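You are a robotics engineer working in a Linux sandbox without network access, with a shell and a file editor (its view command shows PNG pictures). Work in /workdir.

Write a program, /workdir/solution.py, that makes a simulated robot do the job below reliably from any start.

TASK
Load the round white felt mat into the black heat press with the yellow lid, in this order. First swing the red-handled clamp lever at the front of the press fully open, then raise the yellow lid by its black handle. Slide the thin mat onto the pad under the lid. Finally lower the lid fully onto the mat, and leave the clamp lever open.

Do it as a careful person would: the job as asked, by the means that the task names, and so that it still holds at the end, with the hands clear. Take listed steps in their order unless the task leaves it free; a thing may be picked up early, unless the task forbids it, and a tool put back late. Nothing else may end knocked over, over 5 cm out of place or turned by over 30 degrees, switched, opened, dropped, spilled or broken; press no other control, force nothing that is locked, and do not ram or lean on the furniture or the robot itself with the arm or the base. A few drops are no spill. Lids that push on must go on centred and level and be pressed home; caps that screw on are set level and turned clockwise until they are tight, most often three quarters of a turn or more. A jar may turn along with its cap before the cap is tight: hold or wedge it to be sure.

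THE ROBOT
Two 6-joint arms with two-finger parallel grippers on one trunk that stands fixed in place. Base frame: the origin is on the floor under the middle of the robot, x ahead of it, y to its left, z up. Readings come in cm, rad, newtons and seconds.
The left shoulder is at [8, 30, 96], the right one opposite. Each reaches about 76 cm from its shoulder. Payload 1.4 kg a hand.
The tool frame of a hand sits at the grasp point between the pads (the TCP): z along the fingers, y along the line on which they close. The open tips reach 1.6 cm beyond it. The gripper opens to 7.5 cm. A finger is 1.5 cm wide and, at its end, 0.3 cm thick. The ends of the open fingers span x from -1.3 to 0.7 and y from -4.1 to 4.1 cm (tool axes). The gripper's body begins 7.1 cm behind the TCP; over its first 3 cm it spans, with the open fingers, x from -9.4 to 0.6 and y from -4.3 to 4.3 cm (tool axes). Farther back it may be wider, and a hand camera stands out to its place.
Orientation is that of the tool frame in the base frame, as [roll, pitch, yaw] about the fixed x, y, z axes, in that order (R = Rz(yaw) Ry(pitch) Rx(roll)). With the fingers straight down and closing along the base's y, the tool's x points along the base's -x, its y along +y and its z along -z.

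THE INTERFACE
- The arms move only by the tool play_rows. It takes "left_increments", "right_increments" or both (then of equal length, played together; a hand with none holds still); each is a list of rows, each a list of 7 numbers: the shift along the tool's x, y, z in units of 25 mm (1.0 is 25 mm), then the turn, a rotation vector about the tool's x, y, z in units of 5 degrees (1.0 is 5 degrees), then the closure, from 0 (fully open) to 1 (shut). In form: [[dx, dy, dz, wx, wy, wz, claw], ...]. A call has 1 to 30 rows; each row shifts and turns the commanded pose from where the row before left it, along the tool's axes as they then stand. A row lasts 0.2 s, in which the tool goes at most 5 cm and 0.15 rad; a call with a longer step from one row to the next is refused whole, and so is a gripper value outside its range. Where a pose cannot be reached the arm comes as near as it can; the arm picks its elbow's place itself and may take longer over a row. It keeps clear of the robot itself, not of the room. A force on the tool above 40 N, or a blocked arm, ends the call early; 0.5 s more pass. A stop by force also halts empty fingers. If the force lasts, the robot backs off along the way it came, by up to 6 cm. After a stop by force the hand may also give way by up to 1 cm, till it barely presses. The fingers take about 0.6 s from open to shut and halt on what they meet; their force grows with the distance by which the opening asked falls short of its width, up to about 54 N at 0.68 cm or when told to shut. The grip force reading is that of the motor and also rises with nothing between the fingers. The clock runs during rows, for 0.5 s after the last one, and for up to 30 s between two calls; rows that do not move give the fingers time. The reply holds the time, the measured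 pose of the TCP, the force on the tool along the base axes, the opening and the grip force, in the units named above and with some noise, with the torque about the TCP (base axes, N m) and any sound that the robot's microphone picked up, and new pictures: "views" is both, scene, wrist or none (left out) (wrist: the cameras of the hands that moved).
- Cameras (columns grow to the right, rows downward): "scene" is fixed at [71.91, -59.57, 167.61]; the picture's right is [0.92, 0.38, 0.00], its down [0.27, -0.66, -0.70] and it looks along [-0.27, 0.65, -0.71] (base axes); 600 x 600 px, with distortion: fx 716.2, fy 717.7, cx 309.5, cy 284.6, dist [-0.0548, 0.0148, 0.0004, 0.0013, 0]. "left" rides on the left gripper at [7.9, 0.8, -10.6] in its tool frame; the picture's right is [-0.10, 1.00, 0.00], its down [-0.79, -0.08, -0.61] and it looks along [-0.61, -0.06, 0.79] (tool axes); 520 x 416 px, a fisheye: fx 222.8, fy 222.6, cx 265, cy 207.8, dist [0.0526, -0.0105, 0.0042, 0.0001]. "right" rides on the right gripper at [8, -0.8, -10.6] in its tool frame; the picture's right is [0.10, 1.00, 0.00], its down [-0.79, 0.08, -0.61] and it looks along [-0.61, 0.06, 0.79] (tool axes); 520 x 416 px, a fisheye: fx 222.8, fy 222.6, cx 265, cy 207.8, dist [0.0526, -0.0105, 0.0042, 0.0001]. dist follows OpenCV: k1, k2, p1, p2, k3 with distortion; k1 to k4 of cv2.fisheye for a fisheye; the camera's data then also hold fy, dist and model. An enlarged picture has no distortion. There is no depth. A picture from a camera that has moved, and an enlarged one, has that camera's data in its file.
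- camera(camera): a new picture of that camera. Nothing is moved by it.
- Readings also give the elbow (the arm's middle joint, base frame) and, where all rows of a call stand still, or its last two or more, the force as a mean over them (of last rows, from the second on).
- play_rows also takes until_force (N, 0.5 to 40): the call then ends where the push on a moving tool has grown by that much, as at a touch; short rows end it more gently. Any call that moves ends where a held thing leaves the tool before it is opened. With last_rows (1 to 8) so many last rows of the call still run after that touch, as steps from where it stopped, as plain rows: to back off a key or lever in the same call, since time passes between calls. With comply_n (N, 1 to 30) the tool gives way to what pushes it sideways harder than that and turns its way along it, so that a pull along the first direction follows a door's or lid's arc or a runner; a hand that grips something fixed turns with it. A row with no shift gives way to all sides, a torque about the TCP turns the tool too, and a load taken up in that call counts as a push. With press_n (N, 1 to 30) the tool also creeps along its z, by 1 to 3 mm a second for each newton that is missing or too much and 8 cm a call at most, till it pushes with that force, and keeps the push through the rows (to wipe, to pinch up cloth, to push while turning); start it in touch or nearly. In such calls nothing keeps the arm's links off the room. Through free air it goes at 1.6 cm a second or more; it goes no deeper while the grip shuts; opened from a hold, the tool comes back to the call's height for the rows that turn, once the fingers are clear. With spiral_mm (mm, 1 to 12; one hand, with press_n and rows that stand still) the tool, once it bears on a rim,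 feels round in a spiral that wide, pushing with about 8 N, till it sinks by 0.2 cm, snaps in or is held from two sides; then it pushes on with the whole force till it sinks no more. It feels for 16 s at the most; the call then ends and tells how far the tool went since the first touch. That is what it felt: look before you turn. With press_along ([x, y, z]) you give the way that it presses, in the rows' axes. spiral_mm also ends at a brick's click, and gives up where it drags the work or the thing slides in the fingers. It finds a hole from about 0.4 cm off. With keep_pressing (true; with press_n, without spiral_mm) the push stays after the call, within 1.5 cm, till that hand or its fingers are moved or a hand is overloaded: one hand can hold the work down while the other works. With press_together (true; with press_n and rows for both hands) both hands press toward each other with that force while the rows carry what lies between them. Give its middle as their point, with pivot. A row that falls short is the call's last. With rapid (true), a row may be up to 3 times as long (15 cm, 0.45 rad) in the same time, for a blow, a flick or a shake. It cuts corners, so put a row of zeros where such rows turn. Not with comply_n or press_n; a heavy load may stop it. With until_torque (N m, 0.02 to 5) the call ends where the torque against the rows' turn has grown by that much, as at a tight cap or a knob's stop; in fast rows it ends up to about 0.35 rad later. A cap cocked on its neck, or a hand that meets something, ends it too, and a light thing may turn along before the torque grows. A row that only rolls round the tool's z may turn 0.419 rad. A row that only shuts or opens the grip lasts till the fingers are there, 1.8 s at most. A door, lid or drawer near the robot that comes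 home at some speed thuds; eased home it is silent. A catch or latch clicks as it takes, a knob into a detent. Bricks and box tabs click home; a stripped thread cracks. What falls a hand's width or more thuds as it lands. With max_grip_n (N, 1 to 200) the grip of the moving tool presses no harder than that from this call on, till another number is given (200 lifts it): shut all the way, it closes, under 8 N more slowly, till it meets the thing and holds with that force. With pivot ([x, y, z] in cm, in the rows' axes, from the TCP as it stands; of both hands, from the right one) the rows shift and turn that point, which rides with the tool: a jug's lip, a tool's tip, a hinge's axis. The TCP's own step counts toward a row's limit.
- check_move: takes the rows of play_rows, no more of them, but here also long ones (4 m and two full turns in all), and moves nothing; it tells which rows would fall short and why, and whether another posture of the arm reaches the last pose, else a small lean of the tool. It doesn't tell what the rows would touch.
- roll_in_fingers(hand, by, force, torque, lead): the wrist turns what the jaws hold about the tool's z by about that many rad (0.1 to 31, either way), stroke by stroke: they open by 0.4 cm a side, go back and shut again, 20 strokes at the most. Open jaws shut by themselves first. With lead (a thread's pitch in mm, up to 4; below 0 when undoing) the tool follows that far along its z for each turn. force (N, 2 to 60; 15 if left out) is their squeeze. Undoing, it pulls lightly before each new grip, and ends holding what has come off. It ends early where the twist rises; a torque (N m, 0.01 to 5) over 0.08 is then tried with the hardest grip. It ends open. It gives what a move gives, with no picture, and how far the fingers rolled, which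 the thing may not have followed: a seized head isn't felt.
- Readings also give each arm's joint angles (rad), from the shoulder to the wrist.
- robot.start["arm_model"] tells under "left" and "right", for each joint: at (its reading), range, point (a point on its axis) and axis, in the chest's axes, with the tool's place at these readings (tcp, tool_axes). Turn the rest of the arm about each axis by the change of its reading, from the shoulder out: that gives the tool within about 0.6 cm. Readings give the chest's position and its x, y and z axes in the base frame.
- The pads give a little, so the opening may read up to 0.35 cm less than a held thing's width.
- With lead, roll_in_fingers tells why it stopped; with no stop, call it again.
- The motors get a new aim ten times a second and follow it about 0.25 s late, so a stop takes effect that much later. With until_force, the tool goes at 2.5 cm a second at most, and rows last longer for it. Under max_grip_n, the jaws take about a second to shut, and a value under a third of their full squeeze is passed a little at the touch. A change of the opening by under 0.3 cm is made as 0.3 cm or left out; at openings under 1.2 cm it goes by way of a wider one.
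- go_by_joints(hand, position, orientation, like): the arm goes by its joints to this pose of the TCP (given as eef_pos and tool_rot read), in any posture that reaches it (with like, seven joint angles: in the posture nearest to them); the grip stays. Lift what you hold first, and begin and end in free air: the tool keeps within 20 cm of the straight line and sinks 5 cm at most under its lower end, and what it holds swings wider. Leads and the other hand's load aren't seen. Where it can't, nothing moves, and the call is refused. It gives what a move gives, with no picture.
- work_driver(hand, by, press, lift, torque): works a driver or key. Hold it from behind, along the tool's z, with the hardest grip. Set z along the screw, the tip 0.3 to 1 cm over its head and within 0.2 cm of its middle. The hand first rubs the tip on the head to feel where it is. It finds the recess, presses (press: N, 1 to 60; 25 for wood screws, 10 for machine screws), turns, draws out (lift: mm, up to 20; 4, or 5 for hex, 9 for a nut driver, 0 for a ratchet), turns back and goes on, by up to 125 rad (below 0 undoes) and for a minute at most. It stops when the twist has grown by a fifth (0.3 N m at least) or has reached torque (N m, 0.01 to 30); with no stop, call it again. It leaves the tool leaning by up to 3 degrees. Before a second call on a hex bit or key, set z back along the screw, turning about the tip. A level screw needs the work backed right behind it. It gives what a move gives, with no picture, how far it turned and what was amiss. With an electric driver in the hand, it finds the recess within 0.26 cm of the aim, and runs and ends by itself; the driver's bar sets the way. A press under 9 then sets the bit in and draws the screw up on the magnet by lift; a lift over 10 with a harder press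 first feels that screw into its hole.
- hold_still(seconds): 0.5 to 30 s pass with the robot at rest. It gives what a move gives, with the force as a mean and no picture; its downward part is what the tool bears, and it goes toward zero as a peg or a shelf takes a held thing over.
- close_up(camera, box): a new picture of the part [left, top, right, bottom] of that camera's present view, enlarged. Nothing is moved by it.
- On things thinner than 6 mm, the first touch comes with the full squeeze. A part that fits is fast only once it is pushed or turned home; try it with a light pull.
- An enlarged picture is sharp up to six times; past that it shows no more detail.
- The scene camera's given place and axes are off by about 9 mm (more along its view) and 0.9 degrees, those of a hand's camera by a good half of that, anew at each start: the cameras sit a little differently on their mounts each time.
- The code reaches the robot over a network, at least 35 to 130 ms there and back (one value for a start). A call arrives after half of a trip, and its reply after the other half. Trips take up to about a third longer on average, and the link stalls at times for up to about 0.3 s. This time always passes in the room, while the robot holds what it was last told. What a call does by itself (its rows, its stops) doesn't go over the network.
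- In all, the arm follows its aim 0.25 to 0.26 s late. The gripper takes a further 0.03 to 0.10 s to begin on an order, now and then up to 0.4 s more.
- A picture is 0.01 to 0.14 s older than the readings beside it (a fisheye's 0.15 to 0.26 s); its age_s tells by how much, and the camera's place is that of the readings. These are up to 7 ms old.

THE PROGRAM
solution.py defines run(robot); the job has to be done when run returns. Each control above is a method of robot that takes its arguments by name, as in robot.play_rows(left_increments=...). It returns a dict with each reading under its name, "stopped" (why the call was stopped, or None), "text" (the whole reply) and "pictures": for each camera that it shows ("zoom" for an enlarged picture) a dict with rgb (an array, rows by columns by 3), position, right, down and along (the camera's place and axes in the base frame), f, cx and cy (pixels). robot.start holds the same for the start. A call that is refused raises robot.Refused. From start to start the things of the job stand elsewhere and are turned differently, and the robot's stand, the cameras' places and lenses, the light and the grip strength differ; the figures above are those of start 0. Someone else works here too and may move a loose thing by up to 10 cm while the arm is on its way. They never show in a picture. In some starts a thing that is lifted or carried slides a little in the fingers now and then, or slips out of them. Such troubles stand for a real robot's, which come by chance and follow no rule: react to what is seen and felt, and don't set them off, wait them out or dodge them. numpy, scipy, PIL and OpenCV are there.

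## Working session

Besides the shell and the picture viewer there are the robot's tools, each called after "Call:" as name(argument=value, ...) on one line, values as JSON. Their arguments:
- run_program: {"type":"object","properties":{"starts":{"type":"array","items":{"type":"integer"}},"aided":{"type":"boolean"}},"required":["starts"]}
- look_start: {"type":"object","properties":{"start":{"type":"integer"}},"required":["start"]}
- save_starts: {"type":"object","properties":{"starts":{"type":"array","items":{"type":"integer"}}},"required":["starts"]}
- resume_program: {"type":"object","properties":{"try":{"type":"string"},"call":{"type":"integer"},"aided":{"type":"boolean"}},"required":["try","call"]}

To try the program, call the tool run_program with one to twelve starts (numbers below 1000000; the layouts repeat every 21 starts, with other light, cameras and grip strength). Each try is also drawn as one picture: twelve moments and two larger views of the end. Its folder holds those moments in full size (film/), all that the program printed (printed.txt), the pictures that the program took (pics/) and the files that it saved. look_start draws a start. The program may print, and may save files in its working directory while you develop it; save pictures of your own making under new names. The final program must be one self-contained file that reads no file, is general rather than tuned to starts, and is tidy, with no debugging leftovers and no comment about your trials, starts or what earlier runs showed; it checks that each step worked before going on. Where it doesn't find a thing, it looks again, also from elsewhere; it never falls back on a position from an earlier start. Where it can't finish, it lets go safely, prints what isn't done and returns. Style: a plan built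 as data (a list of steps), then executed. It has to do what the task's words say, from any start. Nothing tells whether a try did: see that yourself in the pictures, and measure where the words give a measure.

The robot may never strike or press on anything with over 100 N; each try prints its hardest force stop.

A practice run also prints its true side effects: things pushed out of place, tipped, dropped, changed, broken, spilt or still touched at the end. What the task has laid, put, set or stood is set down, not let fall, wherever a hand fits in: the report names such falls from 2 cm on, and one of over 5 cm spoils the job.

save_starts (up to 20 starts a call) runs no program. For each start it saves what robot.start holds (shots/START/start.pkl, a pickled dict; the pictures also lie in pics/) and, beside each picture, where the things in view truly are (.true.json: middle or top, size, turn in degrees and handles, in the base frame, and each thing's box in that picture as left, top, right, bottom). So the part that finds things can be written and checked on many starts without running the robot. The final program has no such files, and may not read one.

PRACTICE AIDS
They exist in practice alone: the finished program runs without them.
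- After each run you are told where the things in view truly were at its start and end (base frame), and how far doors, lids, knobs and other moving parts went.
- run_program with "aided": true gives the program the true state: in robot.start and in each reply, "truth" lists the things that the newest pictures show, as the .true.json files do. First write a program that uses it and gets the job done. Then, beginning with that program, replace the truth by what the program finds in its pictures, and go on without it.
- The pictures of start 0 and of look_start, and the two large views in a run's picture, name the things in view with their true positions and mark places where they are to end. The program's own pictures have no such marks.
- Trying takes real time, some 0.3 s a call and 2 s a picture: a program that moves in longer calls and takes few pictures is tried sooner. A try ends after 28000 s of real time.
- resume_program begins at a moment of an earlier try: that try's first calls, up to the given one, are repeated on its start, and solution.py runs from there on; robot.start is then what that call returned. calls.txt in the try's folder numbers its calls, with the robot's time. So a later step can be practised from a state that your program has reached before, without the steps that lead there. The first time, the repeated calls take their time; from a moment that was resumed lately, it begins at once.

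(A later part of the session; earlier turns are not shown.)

```bash
cd /workdir; ls -la . src dev runs | head -120; cat src/p1.py
```

```text
.:
total 7196
drwxr-xr-x  8 agent agent    4096 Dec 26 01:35 .
drwxr-xr-x 22 root  root     4096 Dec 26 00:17 ..
drwxr-xr-x  2 agent agent    4096 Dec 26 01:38 dev
-rw-r--r--  1 agent agent 1454990 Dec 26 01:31 m.png
-rw-r--r--  1 agent agent 2923228 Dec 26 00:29 m0.png
-rw-r--r--  1 agent agent 2930719 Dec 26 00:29 m1.png
drwxr-xr-x  2 agent agent    4096 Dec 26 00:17 pics
drwxr-xr-x 22 agent agent    4096 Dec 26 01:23 runs
drwxr-xr-x 42 agent agent    4096 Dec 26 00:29 shots
-rw-r--r--  1 agent agent   12782 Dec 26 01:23 solution.py
drwxr-xr-x  2 agent agent    4096 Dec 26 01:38 src
drwxr-xr-x  3 agent agent    4096 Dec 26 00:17 start0
-rw-r--r--  1 agent agent     925 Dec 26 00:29 summ.py

dev:
total 27588
drwxr-xr-x 2 agent agent     4096 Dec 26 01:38 .
drwxr-xr-x 8 agent agent     4096 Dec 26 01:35 ..
-rw-r--r-- 1 agent agent     3958 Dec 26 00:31 base.py
-rw-r--r-- 1 agent agent      596 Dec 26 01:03 beam.py
-rw-r--r-- 1 agent agent     4231 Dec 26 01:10 coll.py
-rw-r--r-- 1 agent agent      993 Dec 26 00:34 e1.py
-rw-r--r-- 1 agent agent      881 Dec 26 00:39 e2.py
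-rw-r--r-- 1 agent agent      655 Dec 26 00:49 e3.py
-rw-r--r-- 1 agent agent      674 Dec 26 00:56 e4.py
-rw-r--r-- 1 agent agent     1594 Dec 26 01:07 e5.py
-rw-r--r-- 1 agent agent     1349 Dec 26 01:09 e6.py
-rw-r--r-- 1 agent agent     1225 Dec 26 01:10 e7.py
-rw-r--r-- 1 agent agent     1861 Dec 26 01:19 e8.py
-rw-r--r-- 1 agent agent     1483 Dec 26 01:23 e9.py
-rw-r--r-- 1 agent agent 28065373 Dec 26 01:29 items.pkl
-rw-r--r-- 1 agent agent     2668 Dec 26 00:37 meas1.py
-rw-r--r-- 1 agent agent     1125 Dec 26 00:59 meas2.py
-rwxr-xr-x 1 agent agent       74 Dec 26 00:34 mk.sh
-rw-r--r-- 1 agent agent      639 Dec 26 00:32 mont.py
-rw-r--r-- 1 agent agent     7341 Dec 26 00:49 motion.py
-rw-r--r-- 1 agent agent     1018 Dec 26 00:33 reach1.py
-rw-r--r-- 1 agent agent      615 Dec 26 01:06 reach2.py
-rw-r--r-- 1 agent agent      715 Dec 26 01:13 s_lid.py
-rw-r--r-- 1 agent agent     1380 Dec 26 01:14 s_lid2.py
-rw-r--r-- 1 agent agent      764 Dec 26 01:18 s_lid3.py
-rw-r--r-- 1 agent agent      754 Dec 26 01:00 s_pick.py
-rw-r--r-- 1 agent agent      790 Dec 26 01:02 s_pick2.py
-rw-r--r-- 1 agent agent      899 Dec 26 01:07 s_pick3.py
-rw-r--r-- 1 agent agent     1707 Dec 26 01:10 s_pick4.py
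-rw-r--r-- 1 agent agent     1820 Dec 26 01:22 s_post.py
-rw-r--r-- 1 agent agent      651 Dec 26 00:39 stiff.py
-rw-r--r-- 1 agent agent      935 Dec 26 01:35 t1.py
-rw-r--r-- 1 agent agent      718 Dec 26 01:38 t2.py
-rw-r--r-- 1 agent agent      719 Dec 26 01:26 v1.py
-rw-r--r-- 1 agent agent      967 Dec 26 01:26 v2.py
-rw-r--r-- 1 agent agent      985 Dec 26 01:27 v3.py
-rw-r--r-- 1 agent agent     1750 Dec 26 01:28 v4.py
-rw-r--r-- 1 agent agent      918 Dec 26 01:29 v5.py
-rw-r--r-- 1 agent agent     3418 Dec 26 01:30 v6.py
-rw-r--r-- 1 agent agent      627 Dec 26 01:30 v7.py
-rw-r--r-- 1 agent agent     3796 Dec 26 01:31 v8.py
-rw-r--r-- 1 agent agent      894 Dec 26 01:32 v9.py
-rw-r--r-- 1 agent agent     7977 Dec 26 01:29 vis.py

runs:
total 88
drwxr-xr-x 22 agent agent 4096 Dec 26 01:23 .
drwxr-xr-x  8 agent agent 4096 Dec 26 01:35 ..
drwxr-xr-x  4 agent agent 4096 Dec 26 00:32 003_start1
drwxr-xr-x  4 agent agent 4096 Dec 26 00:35 004_start1
drwxr-xr-x  4 agent agent 4096 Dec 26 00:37 005_start1
drwxr-xr-x  4 agent agent 4096 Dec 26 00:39 006_start1
drwxr-xr-x  4 agent agent 4096 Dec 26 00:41 007_start1
drwxr-xr-x  4 agent agent 4096 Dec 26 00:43 008_start9
drwxr-xr-x  4 agent agent 4096 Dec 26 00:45 009_start9
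drwxr-xr-x  4 agent agent 4096 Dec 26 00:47 010_start9
drwxr-xr-x  4 agent agent 4096 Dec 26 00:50 011_start1
drwxr-xr-x  4 agent agent 4096 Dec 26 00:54 012_start8
drwxr-xr-x  4 agent agent 4096 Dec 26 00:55 013_start8
drwxr-xr-x  4 agent agent 4096 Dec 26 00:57 014_start8
drwxr-xr-x  4 agent agent 4096 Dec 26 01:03 015_start9
drwxr-xr-x  4 agent agent 4096 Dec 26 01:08 016_start9
drwxr-xr-x  3 agent agent 4096 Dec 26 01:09 017_start9
drwxr-xr-x  4 agent agent 4096 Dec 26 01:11 018_start9
drwxr-xr-x  4 agent agent 4096 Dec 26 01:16 019_start9
drwxr-xr-x  4 agent agent 4096 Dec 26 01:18 020_start9
drwxr-xr-x  4 agent agent 4096 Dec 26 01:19 021_start9
drwxr-xr-x  4 agent agent 4096 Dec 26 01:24 022_start9

src:
total 44
drwxr-xr-x 2 agent agent  4096 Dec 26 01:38 .
drwxr-xr-x 8 agent agent  4096 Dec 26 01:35 ..
-rw-r--r-- 1 agent agent  6405 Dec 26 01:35 p1.py
-rw-r--r-- 1 agent agent 14309 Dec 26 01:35 p2.py
-rw-r--r-- 1 agent agent 11270 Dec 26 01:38 p3.py
"""Load the round felt mat into the heat press.

The job is the list PLAN at the end of this file; every step acts and is then checked.

Lengths are in cm, angles in degrees unless said otherwise.  All planning is done in the press
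frame: its origin lies on the table under the middle of the pad, x points to the back of the
press, y to the left of someone who faces it, z up.  A pose is a pair (position, rotation matrix).
"""
import copy
import itertools
from collections import namedtuple

import cv2
import numpy as np
from scipy.ndimage import gaussian_filter1d, map_coordinates
from scipy.spatial.transform import Rotation

X, Y, Z = np.eye(3)


class Trouble(Exception):
    """A step cannot go on as it was meant to."""


# ---------------------------------------------------------------- geometry

def length(v):
    return np.linalg.norm(v, axis=-1)


def unit(v):
    return np.asarray(v, float) / (length(v)[..., None] + 1e-12)


def rotation(vector):
    return Rotation.from_rotvec(vector).as_matrix()


def rotation_vector(matrix):
    return Rotation.from_matrix(matrix).as_rotvec()


def about(axis, degrees):
    return rotation(np.multiply.outer(np.radians(degrees), axis))


def orthonormal(matrix):
    u, _, v = np.linalg.svd(matrix)
    return u @ v


def heading(azimuth, pitch, roll):
    """Tool rotation with the fingers along an azimuth and pitched down; at no roll the camera is below."""
    return about(Z, azimuth) @ about(Y, 90 + pitch) @ about(Z, roll)


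def swung(pose, pivot, degrees):
    """The pose carried round an axis along y through the pivot."""
    turn = about(Y, degrees)
    return pivot + turn @ (pose[0] - pivot), turn @ pose[1]


def shifted(pose, shift):
    return pose[0] + shift, pose[1]


def backed(pose, distance):
    return shifted(pose, -distance * pose[1][:, 2])


def grid(*axes):
    return np.array(list(itertools.product(*axes)), float)


def circle(radius, count):
    angles = np.linspace(0, 2 * np.pi, count, endpoint=False)
    return radius * np.column_stack([np.cos(angles), np.sin(angles), np.zeros(count)])


class Box:
    """A box with rounded edges, turned about an axis along y."""

    def __init__(self, name, low, high, radius=0.0, colour=None, group=None, pivot=(0, 0, 0), turn=0.0):
        low, high = np.array(low, float), np.array(high, float)
        self.name, self.radius, self.colour, self.group = name, radius, colour, group
        self.centre, self.axes = swung(((low + high) / 2, np.eye(3)), np.array(pivot, float), turn)
        self.half = np.maximum((high - low) / 2 - radius, 0)

    def distance(self, points):
        over = np.abs((points - self.centre) @ self.axes) - self.half
        return length(np.maximum(over, 0)) + np.minimum(over.max(-1), 0) - self.radius

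    def depth(self, eye, rays):
        """How far each ray goes till it meets the box."""
        start, way = (eye - self.centre) @ self.axes, rays @ self.axes + 1e-9
        walls = np.sign(way) * (self.half + self.radius)
        near, far = ((-walls - start) / way).max(1), ((walls - start) / way).min(1)
        depth = np.where((near < far) & (near > 0), near, np.inf)
        hit = np.flatnonzero(np.isfinite(depth))
        if self.radius > 0.2:
            along = near[hit, None] + (far - near)[hit, None] * np.linspace(0, 1, 24) ** 2
            inside = self.distance(eye + along[..., None] * rays[hit, None]) < 0.01
            depth[hit] = np.where(inside, along, np.inf).min(1)
        return depth

    def rims(self, eye):
        """Points that may lie on the outline as seen from the eye, with tangents and outward normals."""
        points, tangents = [], []
        for axis in np.flatnonzero(self.half > 0.1):
            half = np.roll(self.half, -axis)
            count = max(1, int(2 * half[0]))
            along = ((2 * np.arange(count) + 1) / count - 1) * half[0]
            points.append(np.roll(grid(along, {-half[1], half[1]}, {-half[2], half[2]}), axis, axis=1))
            tangents.append(np.tile(self.axes[:, axis], (len(points[-1]), 1)))
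        points, tangents = np.vstack(points * 2) @ self.axes.T + self.centre, np.vstack(tangents * 2)
        normals = unit(np.cross(points - eye, tangents)) * np.repeat([1, -1], len(points) // 2)[:, None]
        return points + self.radius * normals, tangents, normals


# ---------------------------------------------------------------- the press and the mat

HINGE = np.array([14.0, 0.0, 12.0])
LEVER_PIVOT = np.array([-12.8, 0.0, 7.0])
LEVER_LEAN = 11.6                               # of the shut lever, from upright
LEVER_TRAVEL = 65.0
LID_TRAVEL = 65.0
PAD_TOP, PAD_HALF = 7.2, 10.0
BASE_TOP, BASE_HALF = 6.1, 12.5
HANDLE_X, HANDLE_HALF = -8.0, 6.95              # the two uprights of the lid's handle
MAT_RADIUS, MAT_THICKNESS = 8.7, 0.3


def press_parts(lid, lever):
    on_lid = dict(group="lid", pivot=HINGE, turn=lid)
    on_lever = dict(group="lever", pivot=LEVER_PIVOT, turn=-LEVER_LEAN - lever)
    return [
        Box("base", [-14, -BASE_HALF, 0.3], [20, BASE_HALF, BASE_TOP], 0.7, "dark"),
        Box("controls", [-16.3, -10.5, 2], [-13, -3, 5]),
        Box("hinge", [14.45, -5.9, 5], [19.45, 5.9, 15.85], 0.3, "dark"),
        Box("pad", [-PAD_HALF, -PAD_HALF, 5.8], [PAD_HALF, PAD_HALF, PAD_TOP], 0.15, "red"),
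        Box("plate", [-10.1, -10.1, 7.5], [10.1, 10.1, 9], 0.1, **on_lid),
        Box("lid", [-10.92, -10.92, 8.3], [10.92, 10.92, 11.28], 1.0, "yellow", **on_lid),
        Box("label", [-4.25, -4, 11.28], [-0.75, 4, 11.32], 0.0, "pale", **on_lid),
        Box("beam", [1.6, -2.4, 10.5], [14.7, 2.4, 12.7], 0.15, "dark", **on_lid),
        Box("tongue", [-14.7, -1.3, 8.6], [-10, 1.3, 10.8], 0.1, **on_lid),
        Box("handle", [-8.96, -7.9, 16.24], [-7.04, 7.9, 18.16], 0.96, "dark", **on_lid),
        Box("handle", [-8.92, 6.03, 10], [-7.08, 7.87, 18.12], 0.92, "dark", **on_lid),
        Box("handle", [-8.92, -7.87, 10], [-7.08, -6.03, 18.12], 0.92, "dark", **on_lid),
        Box("bail", LEVER_PIVOT + [-0.5, -2.2, 0], LEVER_PIVOT + [0.5, 2.2, 5], 0.3, **on_lever),
        Box("lever", LEVER_PIVOT + [-0.5, -0.5, 0], LEVER_PIVOT + [0.5, 0.5, 9], 0.5, **on_lever),
        Box("lever", LEVER_PIVOT + [-1.02, -1.02, 8.1], LEVER_PIVOT + [1.02, 1.02, 14.2], 0.8, "red", **on_lever),
    ]


def lever_point(lever, radius):
    return swung((LEVER_PIVOT + radius * Z, np.eye(3)), LEVER_PIVOT, -LEVER_LEAN - lever)[0]
```

```bash
cd /workdir; cat src/p2.py
```

```text
# ---------------------------------------------------------------- seeing

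FIELDS = ("yellow", "red", "dark", "pale")

# Outline points with their tangents, the normals along which a colour field falls, and that field.
Edges = namedtuple("Edges", "points tangents normals field")


class View:
    """A picture with its camera; `fields` tells how yellow, red, dark and pale each pixel is."""

    def __init__(self, picture):
        self.eye = np.array(picture["position"], float)
        self.axes = orthonormal(np.column_stack([picture[key] for key in ("right", "down", "along")]))
        self.focal = np.array([picture["f"], picture.get("fy", picture["f"])])
        self.middle = np.array([picture["cx"], picture["cy"]])
        self.fisheye = picture.get("model") == "fisheye"
        self.lens = np.append(picture.get("dist", []), np.zeros(5))[:5]
        red, green, blue = cv2.GaussianBlur(picture["rgb"].astype(np.float32), (0, 0), 0.7).transpose(2, 0, 1)
        level = np.maximum(np.maximum(red, green), blue) + 40
        self.fields = np.array([(np.minimum(red, 1.2 * green) - blue) / level, (red - 1.25 * green) / level,
                                np.log(300 / level) / 2, 2 * blue / (level - 10)])

    def placed(self, eye, axes):
        view = copy.copy(self)
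        view.eye, view.axes = eye, axes
        return view

    def within(self, origin, axes):
        """The same view, told in the frame that has this origin and these axes."""
        return self.placed((self.eye - origin) @ axes, axes.T @ self.axes)

    def distort(self, xy):
        square = (xy ** 2).sum(-1, keepdims=True)
        if self.fisheye:
            return xy * np.polyval(np.append(self.lens[3::-1], 1), square)
        k1, k2, p1, p2, k3 = self.lens
        return xy * (np.polyval([k3, k2, k1, 1], square) + 2 * (xy @ [p2, p1])[..., None]) + square * [p2, p1]

    def project(self, points):
        local = (points - self.eye) @ self.axes
        if self.fisheye:
            xy = unit(local[..., :2]) * np.arctan2(length(local[..., :2]), local[..., 2])[..., None]
        else:
            xy = np.clip(local[..., :2] / np.maximum(local[..., 2:], 1e-3), -1.5, 1.5)
        return self.distort(xy) * self.focal + self.middle

    def ray(self, pixel):
        xy = goal = (pixel - self.middle) / self.focal
        for _ in range(6):
            xy = xy + goal - self.distort(xy)
        return self.axes @ np.append(xy, length(xy) / np.tan(length(xy) + 1e-9) if self.fisheye else 1)

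    def shows(self, pixels):
        size = np.array(self.fields.shape[:0:-1])
        inside = (np.abs(pixels - size / 2) < size / 2 - 4).all(-1)
        return inside & (length(pixels - size / 2) < 0.47 * size[0]) if self.fisheye else inside

    def sample(self, field, pixels):
        where = np.broadcast_arrays(field, pixels[..., 1], pixels[..., 0])
        return map_coordinates(self.fields, where, order=1, mode="nearest")

    def contrast(self, edges, points, spread):
        """How well the edges show when put at these points; several sets of points may be given at once."""
        step = edges.normals * spread / self.focal[0] * length(points - self.eye)[..., None]
        inner, outer = self.project(points - step), self.project(points + step)
        fall = self.sample(edges.field, inner) - self.sample(edges.field, outer)
        return (np.clip(fall, -0.1, 0.2) * (self.shows(inner) & self.shows(outer))).mean(-1) / 0.2

    def search(self, field, pixels, across, reach):
        """Where along each normal the field falls, in pixels, and how much that is to be trusted."""
        steps = np.arange(-reach - 3, reach + 3.1, 0.5)
        line = pixels[:, None] + steps[:, None] * across[:, None]
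        beside = across[:, None, ::-1] * [1.2, -1.2]
        profile = sum(self.sample(field[:, None], line + side * beside) for side in (-1, 0, 1)) / 3
        fall, steps = -8 * gaussian_filter1d(profile, 2, axis=1, order=1)[:, 5:-5], steps[6:-6]
        before, here, after = fall[:, :-2], fall[:, 1:-1], fall[:, 2:]
        score = (np.minimum(here, 0.3) + 0.1 * here) * (1 - 0.4 * (steps / reach) ** 2)
        score[(here < before) | (here < after)] = 0
        best = np.arange(len(pixels)), score.argmax(1)
        fine = (before[best] - after[best]) / (2 * (before[best] - 2 * here[best] + after[best]) - 1e-9)
        return steps[best[1]] + 0.5 * np.clip(fine, -0.5, 0.5), np.clip((score[best] - 0.04) / 0.1, 0, 1)

    def align(self, edges, move, spread, reaches, values=None):
        """Fit the values for which move(values, points) lays the edges on the picture.

        `spread` tells how far from zero each value is likely to be.  Returns the values, a mask of
        the points that were matched and one of those that lie in the picture.
        """
        spread = np.array(spread, float)
        values = np.zeros(len(spread)) if values is None else values
        for reach in reaches:
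            pixels = self.project(move(values, edges.points))
            along, out = (self.project(move(values, edges.points + 0.05 * way)) - pixels
                          for way in (edges.tangents, edges.normals))
            across = unit(along[:, ::-1] * [-1, 1])
            across *= np.sign((across * out).sum(1))[:, None]
            offset, trust = self.search(edges.field, pixels, across, reach)
            shown = self.shows(pixels)
            slopes = np.column_stack([((self.project(move(values + step, edges.points)) - pixels) * across).sum(1)
                                      for step in 1e-3 * np.diag(spread)]) / (1e-3 * spread)
            change = np.zeros(len(spread))
            for scale in np.maximum(reach / np.array([1, 2, 4, 6, 6]), 0.6):
                weight = shown * trust / (1 + ((offset - slopes @ change) / scale) ** 2) ** 2 / 2
                change = np.linalg.solve(slopes.T @ (slopes * weight[:, None]) + np.diag(spread ** -2),
                                         slopes.T @ (weight * offset) - values / spread ** 2)
            values = values + change
        return values, shown & (trust > 0.3) & (np.abs(offset - slopes @ change) < 1.3), shown


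def press_edges(eye, lid, lever):
    """The outlines of the press that show from the eye, and the moving group that each belongs to."""
    parts = press_parts(lid, lever)
    rims = {index: part.rims(eye) for index, part in enumerate(parts) if part.colour}
    points, tangents, normals = (np.vstack(arrays) for arrays in zip(*rims.values()))
    owner = np.concatenate([np.full(len(rim[0]), index) for index, rim in rims.items()])
    step = 0.012 * length(points - eye)[:, None] ** 0.8 * normals
    inner, outer = (np.argmin([part.depth(eye, unit(side - eye)) for part in parts] + [np.full(len(side), 1e9)], 0)
                    for side in (points - step, points + step))
    colours = np.array([part.colour or "metal" for part in parts] + ["room"])
    field, sign = np.zeros(len(points), int), np.zeros(len(points))
    seen = (inner == owner) & (colours[inner] != colours[outer])
    for colour in ("dark", "red", "yellow"):
        for side, way in ((inner, 1), (outer, -1)):
            chosen = seen & (colours[side] == colour) & ((colour != "dark") | (colours[outer] != "metal"))
            field[chosen], sign[chosen] = FIELDS.index(colour), way
    keep = sign != 0
    groups = np.array([part.group for part in parts])[owner[keep]]
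    return Edges(points[keep], tangents[keep], (normals * sign[:, None])[keep], field[keep]), groups


# A view placed in the press frame, the angles that it shows and the share of each group's outline that fits.
Sighting = namedtuple("Sighting", "view lid lever fit lid_fit lever_fit")


def fit_press(view, lid, lever, swing=0.0, play=2.0):
    """Correct a view, given roughly in the press frame, and the angles of the lid and the lever.

    The camera may be turned by as much as `swing`; the angles may be off by about `play`.
    """
    if swing:
        edges, _ = press_edges(view.eye, lid, lever)
        tilts = np.radians(np.arange(-swing, swing + 0.1, 1.5))
        turns = rotation(grid(tilts, tilts, [0]) @ view.axes.T)
        scores = view.contrast(edges, (edges.points - view.eye) @ turns + view.eye, 5)
        view = view.placed(view.eye, turns[scores.argmax()] @ view.axes)
    for reaches in ((12, 8), (5, 3, 2)):
        edges, groups = press_edges(view.eye, lid, lever)

        def move(values, points):
            points = points.copy()
            for group, pivot, angle in (("lid", HINGE, values[6]), ("lever", LEVER_PIVOT, -values[7])):
                points[groups == group] = (points[groups == group] - pivot) @ about(Y, angle).T + pivot
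            return points @ rotation(values[3:6]).T + values[:3]

        values, matched, shown = view.align(edges, move, [2] * 3 + [0.08] * 3 + [play] * 2, reaches)
        view, lid, lever = view.within(values[:3], rotation(values[3:6])), lid + values[6], lever + values[7]
    shares = [matched[chosen].sum() / max(shown[chosen].sum(), least) for chosen, least in
              ((shown, 120), (groups == "lid", 40), (groups == "lever", 10))]
    return Sighting(view, lid, lever, *shares)


def find_press(view):
    """The origin and axes of the shut press in the view's own frame, or None."""
    yellow, red, dark, pale = view.fields
    masks = {"yellow": np.clip((yellow - 0.22) / 0.12, 0, 1), "red": np.clip((red - 0.2) / 0.12, 0, 1),
             "dark": np.clip((dark - 0.2) / 0.15, 0, 1) * (yellow < 0.15) * (red < 0.05),
             "pale": np.clip((pale - 1.2) / 0.15, 0, 1) * (dark < 0.3)}
    label, grip = np.array([-2.5, 0, 11.3]), lever_point(0, 11.2)
    patches = [("yellow", grid([-5.5, 0.5, 4, 8], [-8.5, -5.5, 5.5, 8.5], [11.3]), 2.0),
               ("pale", label + grid([-1, 1], [-3, 0, 3], [0]), 1.0),
               ("red", np.array([lever_point(0, radius) for radius in (9.5, 11.2, 13)]), 1.0),
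               ("dark", grid([HANDLE_X], [-6, -3, 0, 3, 6], [17.2]), 0.7),
               ("dark", np.vstack([grid([4, 8, 12], [0], [12.7]), grid([17], [-4, 0, 4], [15.8])]), 1.0)]
    amid_yellow = cv2.morphologyEx(masks["yellow"], cv2.MORPH_CLOSE, np.ones((35, 35)))
    headings = about(Z, np.arange(0, 360, 5))
    guesses = []
    for mask, anchor in ((masks["red"], grip), (masks["pale"] * amid_yellow, label)):
        _, _, stats, centres = cv2.connectedComponentsWithStats((mask > 0.6).astype(np.uint8))
        for centre in centres[(stats[:, 4] > 40) & (stats[:, 4] < 4000)]:
            ray = view.ray(centre)
            for height in np.arange(55.0, 111.0, 2.5) if ray[2] < -0.1 else ():
                origins = view.eye + ray * (height + anchor[2] - view.eye[2]) / ray[2] - headings @ anchor
                score = 0
                for colour, points, weight in patches:
                    pixels = view.project(origins[:, None] + points @ headings.transpose(0, 2, 1))
                    score = score + weight * map_coordinates(masks[colour], pixels.T[::-1], order=1).mean(0)
                guesses.append((score.max(), origins[score.argmax()], headings[score.argmax()]))
    best, found = 0.45, None
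    for score, origin, axes in sorted(guesses, key=lambda guess: -guess[0])[:8]:
        seen = fit_press(view.within(origin, axes), 0, 0, play=0.1)
        axes = view.axes @ seen.view.axes.T
        if score > 3.3 and axes[2, 2] > 0.99 and seen.fit > best:
            upright = about(Z, np.degrees(np.arctan2(axes[1, 0] - axes[0, 1], axes[0, 0] + axes[1, 1])))
            best, found = seen.fit, (view.eye - axes @ seen.view.eye, upright)
    return found


def find_mat(view, height, xs, ys):
    """The middle of the mat, if it lies flat at this height near one of the given places; else None."""
    rim = circle(1, 72)
    edges = Edges(MAT_RADIUS * rim, np.cross(Z, rim), rim, np.full(len(rim), FIELDS.index("pale")))
    places = grid(xs, ys, [height + MAT_THICKNESS])
    scores = view.contrast(edges, edges.points + places[:, None], 1.2 * view.focal[0] / length(view.eye - places.mean(0)))
    place = places[scores.argmax()]
    shift, matched, _ = view.align(edges, lambda values, points: points + place + np.append(values, 0),
                                   [2, 2], (10, 6, 3))
    place = place + np.append(shift, 0)
    if matched.mean() > 0.35 and view.contrast(edges, edges.points + place, 3) > 0.2:
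        return place
    return None


def find_table_edge(view):
    """The table's edge before the press as (x where y is 0, slope dx/dy), or None."""
    ys = np.arange(-20.0, 42.0)
    edges = Edges(None, None, np.tile(X, (len(ys), 1)), np.full(len(ys), FIELDS.index("dark")))
    lines = grid(np.arange(-40, -15.5, 0.1), np.arange(-0.2, 0.201, 0.005))
    points = (lines[:, :1] + lines[:, 1:] * ys)[..., None] * X + ys[:, None] * Y
    scores = view.contrast(edges, points, 1.5) + view.contrast(edges, points, 0.5)
    return lines[scores.argmax()] if scores.max() > 0.5 else None


# The outer and the inner outline of a finger as its camera sees them; y counts from the finger's inner face.
FINGER_OUTLINES = (([[0.65, 0.16, 1.68], [0.77, 0.63, -1.47], [1.0, 2.0, -5.44], [1.11, 1.92, -6.98]], 1),
                   ([[0.2, 0.0, 1.53], [-0.84, 0.0, 1.23], [-4.74, 0.0, -4.64]], -1))


def fit_mount(view, gap):
    """Correct a hand camera's view, given in its tool frame, by the open fingers; also the share that fits."""
    rows = []
    for side, (corners, outward) in itertools.product((-1, 1), FINGER_OUTLINES):
        corners = (np.array(corners) + gap / 2 * Y) * [1, side, 1]
        for a, b in zip(corners, corners[1:]):
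            count = int(length(b - a) / 0.3) + 2
            rows += [(a + (b - a) * (i + 0.5) / count, unit(b - a), side * outward * Y) for i in range(count)]
    edges = Edges(*np.array(rows).transpose(1, 0, 2), np.full(len(rows), FIELDS.index("dark")))
    shifts = grid(*[np.arange(-1.5, 1.51, 0.15)] * 3)
    shift = shifts[view.contrast(edges, edges.points + shifts[:, None], 2.5).argmax()]
    values, matched, _ = view.align(
        edges, lambda values, points: (points - view.eye) @ rotation(values[3:]).T + view.eye + values[:3],
        [0.5] * 3 + [0.004] * 3, (5, 3, 2), np.append(shift, [0, 0, 0]))
    turn = rotation(values[3:])
    return view.within(view.eye - turn @ view.eye + values[:3], turn), matched.mean()
```

```bash
cd /workdir; cat src/p3.py; cat dev/t2.py
```

```text
# ---------------------------------------------------------------- the arms

FULL_GAP = 7.5
STIFFNESS = np.array([80.0, 80.0, 80.0, 17.0, 17.0, 14.0])          # of the joints, in N m / rad
JOINT_MARGIN = 0.06                                                 # rad kept from the ends of their ranges
CHASSIS = (Box("chassis", [-8, -42.5, 80], [16, 42.5, 86]), Box("chassis", [-7, -7, 0], [7, 7, 81], 7),
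           Box("chassis", [1.5, -34.5, 82], [10.5, -25.5, 101], 4.5), Box("chassis", [1.5, 25.5, 82], [10.5, 34.5, 101], 4.5))

# Balls (x, y, z, radius) in the tool frame that fill a finger, y from its inner face, and the rest of the hand.
FINGER = np.array([[x, radius, z, radius] for z, radius, xs in (
    (1.3, 0.2, (0.45, -0.6)), (0.0, 0.25, (0.45, -1.4)), (-1.5, 0.3, (0.45, -2.3)), (-3.2, 0.6, (0.3, -3.2)),
    (-5.2, 1.0, (0.0, -2.4, -4.7)), (-6.6, 1.0, (0.0, -4.3, -8.4))) for x in xs])
HAND = np.array([[x, y, -8.6, 1.6] for x in (-7.9, -4.4, -0.9) for y in (-2.8, 0, 2.8)]
                + [[-4.35, 0, z, 3.1] for z in (-11.5, -14.5, -17.0)]
                + [[1, 0, -13.3, 0.9], [3, 0, -12.7, 0.9], [5.3, 0, -12.0, 0.9], [8.4, 0, -11.0, 2.0]])
FINGERS = 2 * len(FINGER)


class Chain:
    """The kinematics of one arm in the base frame, for many postures at once."""

    def __init__(self, start, side):
        model, chest, axes = start["arm_model"][side], start["chest position"], np.array(start["chest axes"])
        self.used = np.flatnonzero(length(np.array(model["axis"])) > 0.5)
        self.at, self.ranges = np.array(model["at"])[self.used], np.array(model["range"])[self.used]
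        self.points = np.array(model["point"])[self.used] @ axes + chest
        self.axes = unit(np.array(model["axis"])[self.used] @ axes)
        self.tool = np.array(model["tcp"]) @ axes + chest, orthonormal((np.array(model["tool_axes"]) @ axes).T)
        centre = self.points[5] + self.axes[5] * ((self.points[4] - self.points[5]) @ self.axes[5])
        self.wrist = (centre - self.tool[0]) @ self.tool[1]
        self.links = length(np.diff(np.vstack([self.points[1:4], centre]), axis=0))
        self.signs = np.sign([self.axes[0, 2], 1, 1, 1, self.axes[4] @ self.tool[1][:, 0]])
        self.zero = self.at[:5] - self.signs * self.angles(self.tool[0][None], self.tool[1][None])[0]

    def forward(self, joints):
        """Tool positions and rotations, and the points and axes of the joints."""
        turn, shift, points, axes = np.tile(np.eye(3), (len(joints), 1, 1)), np.zeros((len(joints), 3)), [], []
        for point, axis, angle in zip(self.points, self.axes, (joints - self.at).T):
            points.append(turn @ point + shift)
            axes.append(turn @ axis)
            turn = turn @ rotation(np.outer(angle, axis))
            shift = points[-1] - turn @ point
        return turn @ self.tool[0] + shift, turn @ self.tool[1], np.stack(points, 1), np.stack(axes, 1)

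    def angles(self, positions, turns):
        """The swing, the three angles in the arm's plane and the wrist's bend out of it."""
        upper, fore, last = self.links
        wrist, fingers = positions + turns @ self.wrist - self.points[0], turns[:, :, 2]
        ahead = unit(wrist * [1, 1, 0])
        dip = np.arctan2((fingers * ahead).sum(1), fingers[:, 2]) % (2 * np.pi)
        shoulder = self.points[1] - self.points[0]
        out = length(wrist[:, :2]) - length(shoulder[:2]) - last * np.sin(dip)
        up = wrist[:, 2] - shoulder[2] - last * np.cos(dip)
        elbow = np.arccos(np.clip((out ** 2 + up ** 2 - upper ** 2 - fore ** 2) / (2 * upper * fore), -1, 1))
        lean = np.arctan2(out, up) - np.arctan2(fore * np.sin(elbow), upper + fore * np.cos(elbow))
        return np.column_stack([np.arctan2(ahead[:, 1], ahead[:, 0]), lean, elbow, dip - lean - elbow,
                                np.arcsin(np.clip((fingers * np.cross(Z, ahead)).sum(1), -1, 1))])

    def inverse(self, positions, turns):
        """Joint angles for the poses, and how far (rad) each is from the limits; below 0 it is out of reach."""
        joints = np.column_stack([self.zero + self.signs * self.angles(positions, turns), np.zeros(len(positions))])
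        _, reached, _, axes = self.forward(joints)
        joints[:, 5] = (rotation_vector(turns @ reached.transpose(0, 2, 1)) * axes[:, 5]).sum(1)
        missed = length(self.forward(joints)[0] - positions) > 0.4
        return joints, np.where(missed, -1, self.slack(joints))

    def slack(self, joints):
        low = np.maximum(self.ranges[:, 0], [-9, -9, self.zero[2] + 0.2, -9, -9, -9])
        return np.minimum(joints - low, self.ranges[:, 1] - joints).min(-1)

    def loaded(self, joints, forces, torques):
        """The joint aims at which the soft arm stands in these postures while it exerts forces and torques."""
        positions, _, points, axes = self.forward(joints)
        moments = np.cross((positions[:, None] - points) / 100, forces[..., None, :]) + torques[..., None, :]
        return joints + (axes * moments).sum(-1) / STIFFNESS

    def balls(self, joints, gap, twist, load):
        """Centres and radii of balls that fill the fingers, what they hold, the hand and the arm."""
        positions, turns, points, _ = self.forward(joints)
        finger = FINGER + [0, gap / 2, 0, 0]
        hand = np.vstack([finger, finger * [1, -1, 1, 1], load, HAND])
        wrist = positions + turns @ self.wrist
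        links = [wrist + 4.7 * unit(points[:, 4] - wrist), (points[:, 3] + points[:, 4]) / 2]
        links += [points[:, 3] + (points[:, 2] - points[:, 3]) * part for part in np.linspace(0, 1, 6)]
        links += [(points[:, 1] + 2 * points[:, 2]) / 3]
        centres = np.concatenate([positions[:, None] + hand[:, :3] @ (turns @ twist).transpose(0, 2, 1),
                                  np.stack(links, 1)], 1)
        return centres, np.append(hand[:, 3], np.full(len(links), 3.7))


def stacked(poses):
    return np.array([pose[0] for pose in poses]), np.array([pose[1] for pose in poses])


class Arm:
    """One arm with its camera.  Poses are true ones in the press frame; `aim` and `read` are the robot's own.

    The readings are off by a shift and by a twist of the tool.  Each look at the press measures both:
    `origin` is where the readings put the press.
    """

    def __init__(self, robot, side):
        self.robot, self.side, self.chain = robot, side, Chain(robot.start, side)
        self.take(robot.start)
        self.aim, self.asked_gap = self.read, FULL_GAP
        self.origin, self.axes, self.twist = np.zeros(3), np.eye(3), np.eye(3)
        self.load = np.zeros((0, 4))
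        self.mount, self.mount_fit = None, -1.0
        self.calibrate(View(robot.start["pictures"][side]))

    def take(self, reply):
        side = self.side
        self.read = np.array(reply[side + "_eef_pos"]), Rotation.from_euler("xyz", reply[side + "_tool_rot"]).as_matrix()
        self.joints = np.array(reply[side + "_joint angles"])[self.chain.used]
        self.gap = reply[side + "_finger_gap"]

    @property
    def pose(self):
        return (self.read[0] - self.origin) @ self.axes, self.axes.T @ self.read[1] @ self.twist

    def to_base(self, pose):
        return self.origin + pose[0] @ self.axes.T, self.axes @ pose[1] @ self.twist.T

    def solve(self, poses):
        return self.chain.inverse(*self.to_base(stacked(poses)))

    def balls(self, joints, gap):
        """The arm's balls in the press frame and in the base frame, and their radii."""
        centres, radii = self.chain.balls(joints, gap, self.twist, self.load)
        return (centres - self.origin) @ self.axes, centres, radii

    # -- the camera

    def calibrate(self, view):
        mount, fit = fit_mount(view.within(*self.read), self.gap)
        if fit > self.mount_fit:
            self.mount, self.mount_fit = (mount.eye, mount.axes), fit

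    def view(self):
        """A new picture of the hand's camera, placed in the press frame by the readings."""
        reply = self.robot.camera(camera=self.side)
        view = View(reply["pictures"][self.side])
        if self.gap > FULL_GAP - 0.1:
            self.calibrate(view)
        position, turn = self.pose
        return view.placed(position + turn @ self.mount[0], turn @ self.mount[1])

    def relocate(self, view):
        """Learn the errors of the readings from a view that has been fitted to the press."""
        turn = view.axes @ self.mount[1].T
        self.origin = self.read[0] - self.axes @ (view.eye - turn @ self.mount[0])
        self.twist = self.read[1].T @ self.axes @ turn

    # -- moving

    def play(self, aims, gap=None, step=3.0, **options):
        """Send the aim through poses in the base frame; False if the robot stopped on the way."""
        self.asked_gap = self.asked_gap if gap is None else gap
        closure = float(np.clip(1 - self.asked_gap / FULL_GAP, 0, 1))
        rows, (position, turn) = [], self.aim
        for goal in aims:
            way, spin = goal[0] - position, rotation_vector(turn.T @ goal[1])
            count = max(1, int(np.ceil(max(length(way) / step, length(spin) / min(0.12, step / 20)))))
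            for _ in range(count):
                rows.append([*map(float, np.append(way @ turn / 2.5, np.degrees(spin) / 5) / count), closure])
                position, turn = position + way / count, turn @ rotation(spin / count)
        self.aim = position, turn
        for first in range(0, len(rows), 30):
            reply = self.robot.play_rows(**{self.side + "_increments": rows[first:first + 30]}, **options)
            self.take(reply)
            if reply["stopped"]:
                self.aim = self.read
                return False
        return True

    def play_joints(self, joints, **options):
        return self.play(list(zip(*self.chain.forward(joints)[:2])), **options)

    def fingers(self, gap, force=200):
        self.play([self.aim], gap, max_grip_n=force)

    def relax(self):
        """Bring the aim back to where the hand is, so that it stops pushing."""
        self.play([self.read])

    def move(self, *poses, step=1.5, gap=None):
        """Go through nearby poses in straight lines, keeping the present allowance for the arm's sag."""
        sag = np.clip(self.aim[0] - self.read[0], -0.7, 0.7)
        if not self.play([shifted(self.to_base(pose), sag) for pose in poses], gap, step):
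            raise Trouble(f"the {self.side} arm met something")

    def settle(self, pose, within=0.15):
        goal = self.to_base(pose)
        for _ in range(4):
            way, spin = goal[0] - self.read[0], rotation_vector(goal[1] @ self.read[1].T)
            if length(way) < within and length(spin) < within / 7:
                break
            if length(way) > 3 or length(goal[0] - self.aim[0]) > 3:
                raise Trouble(f"the {self.side} hand did not get to its place")
            self.play([(self.aim[0] + way, rotation(spin) @ self.aim[1])])

    def pushing(self, poses, forces, torques=np.zeros(3)):
        """Joint aims for passing through the poses while the hand exerts these forces (N) and torques (N m)."""
        aims = self.chain.loaded(self.solve(poses)[0], np.asarray(forces) @ self.axes.T, torques @ self.axes.T)
        return np.clip(aims, *(self.chain.ranges + [0.01, -0.01]).T)

import sys,time
from base import load,press_frame,Kin
exec(''.join(open(f'/workdir/src/p{i}.py').read() for i in(1,2,3)))
import coll
print(np.abs(heading(-30,20,50)-coll.tool(-30,20,50)).max())
for s in(0,9):
  d,T=load(s)
  for side in('left','right'):
    c=Chain(d,side); rng=np.random.default_rng(0); q=rng.uniform([-1,-.3,.5,-1.5,.1,-2],[1,1.2,2.8,1.5,3,2],(500,6)); p,R,_,_=c.forward(q); t=time.time(); q2,sl=c.inverse(p,R); t=time.time()-t
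    e=np.abs(q2-q).max(1); k=Kin(d,side); print(side,np.percentile(e,[50,90,95,99]).round(3),(sl>0).mean(),np.percentile(length(c.forward(q2)[0]-p),[50,95]).round(3),np.abs(k.fk(q[0])[0]-p[0]).max().round(5),c.zero.round(3),c.links.round(2),c.wrist.round(2),round(t,3))
```

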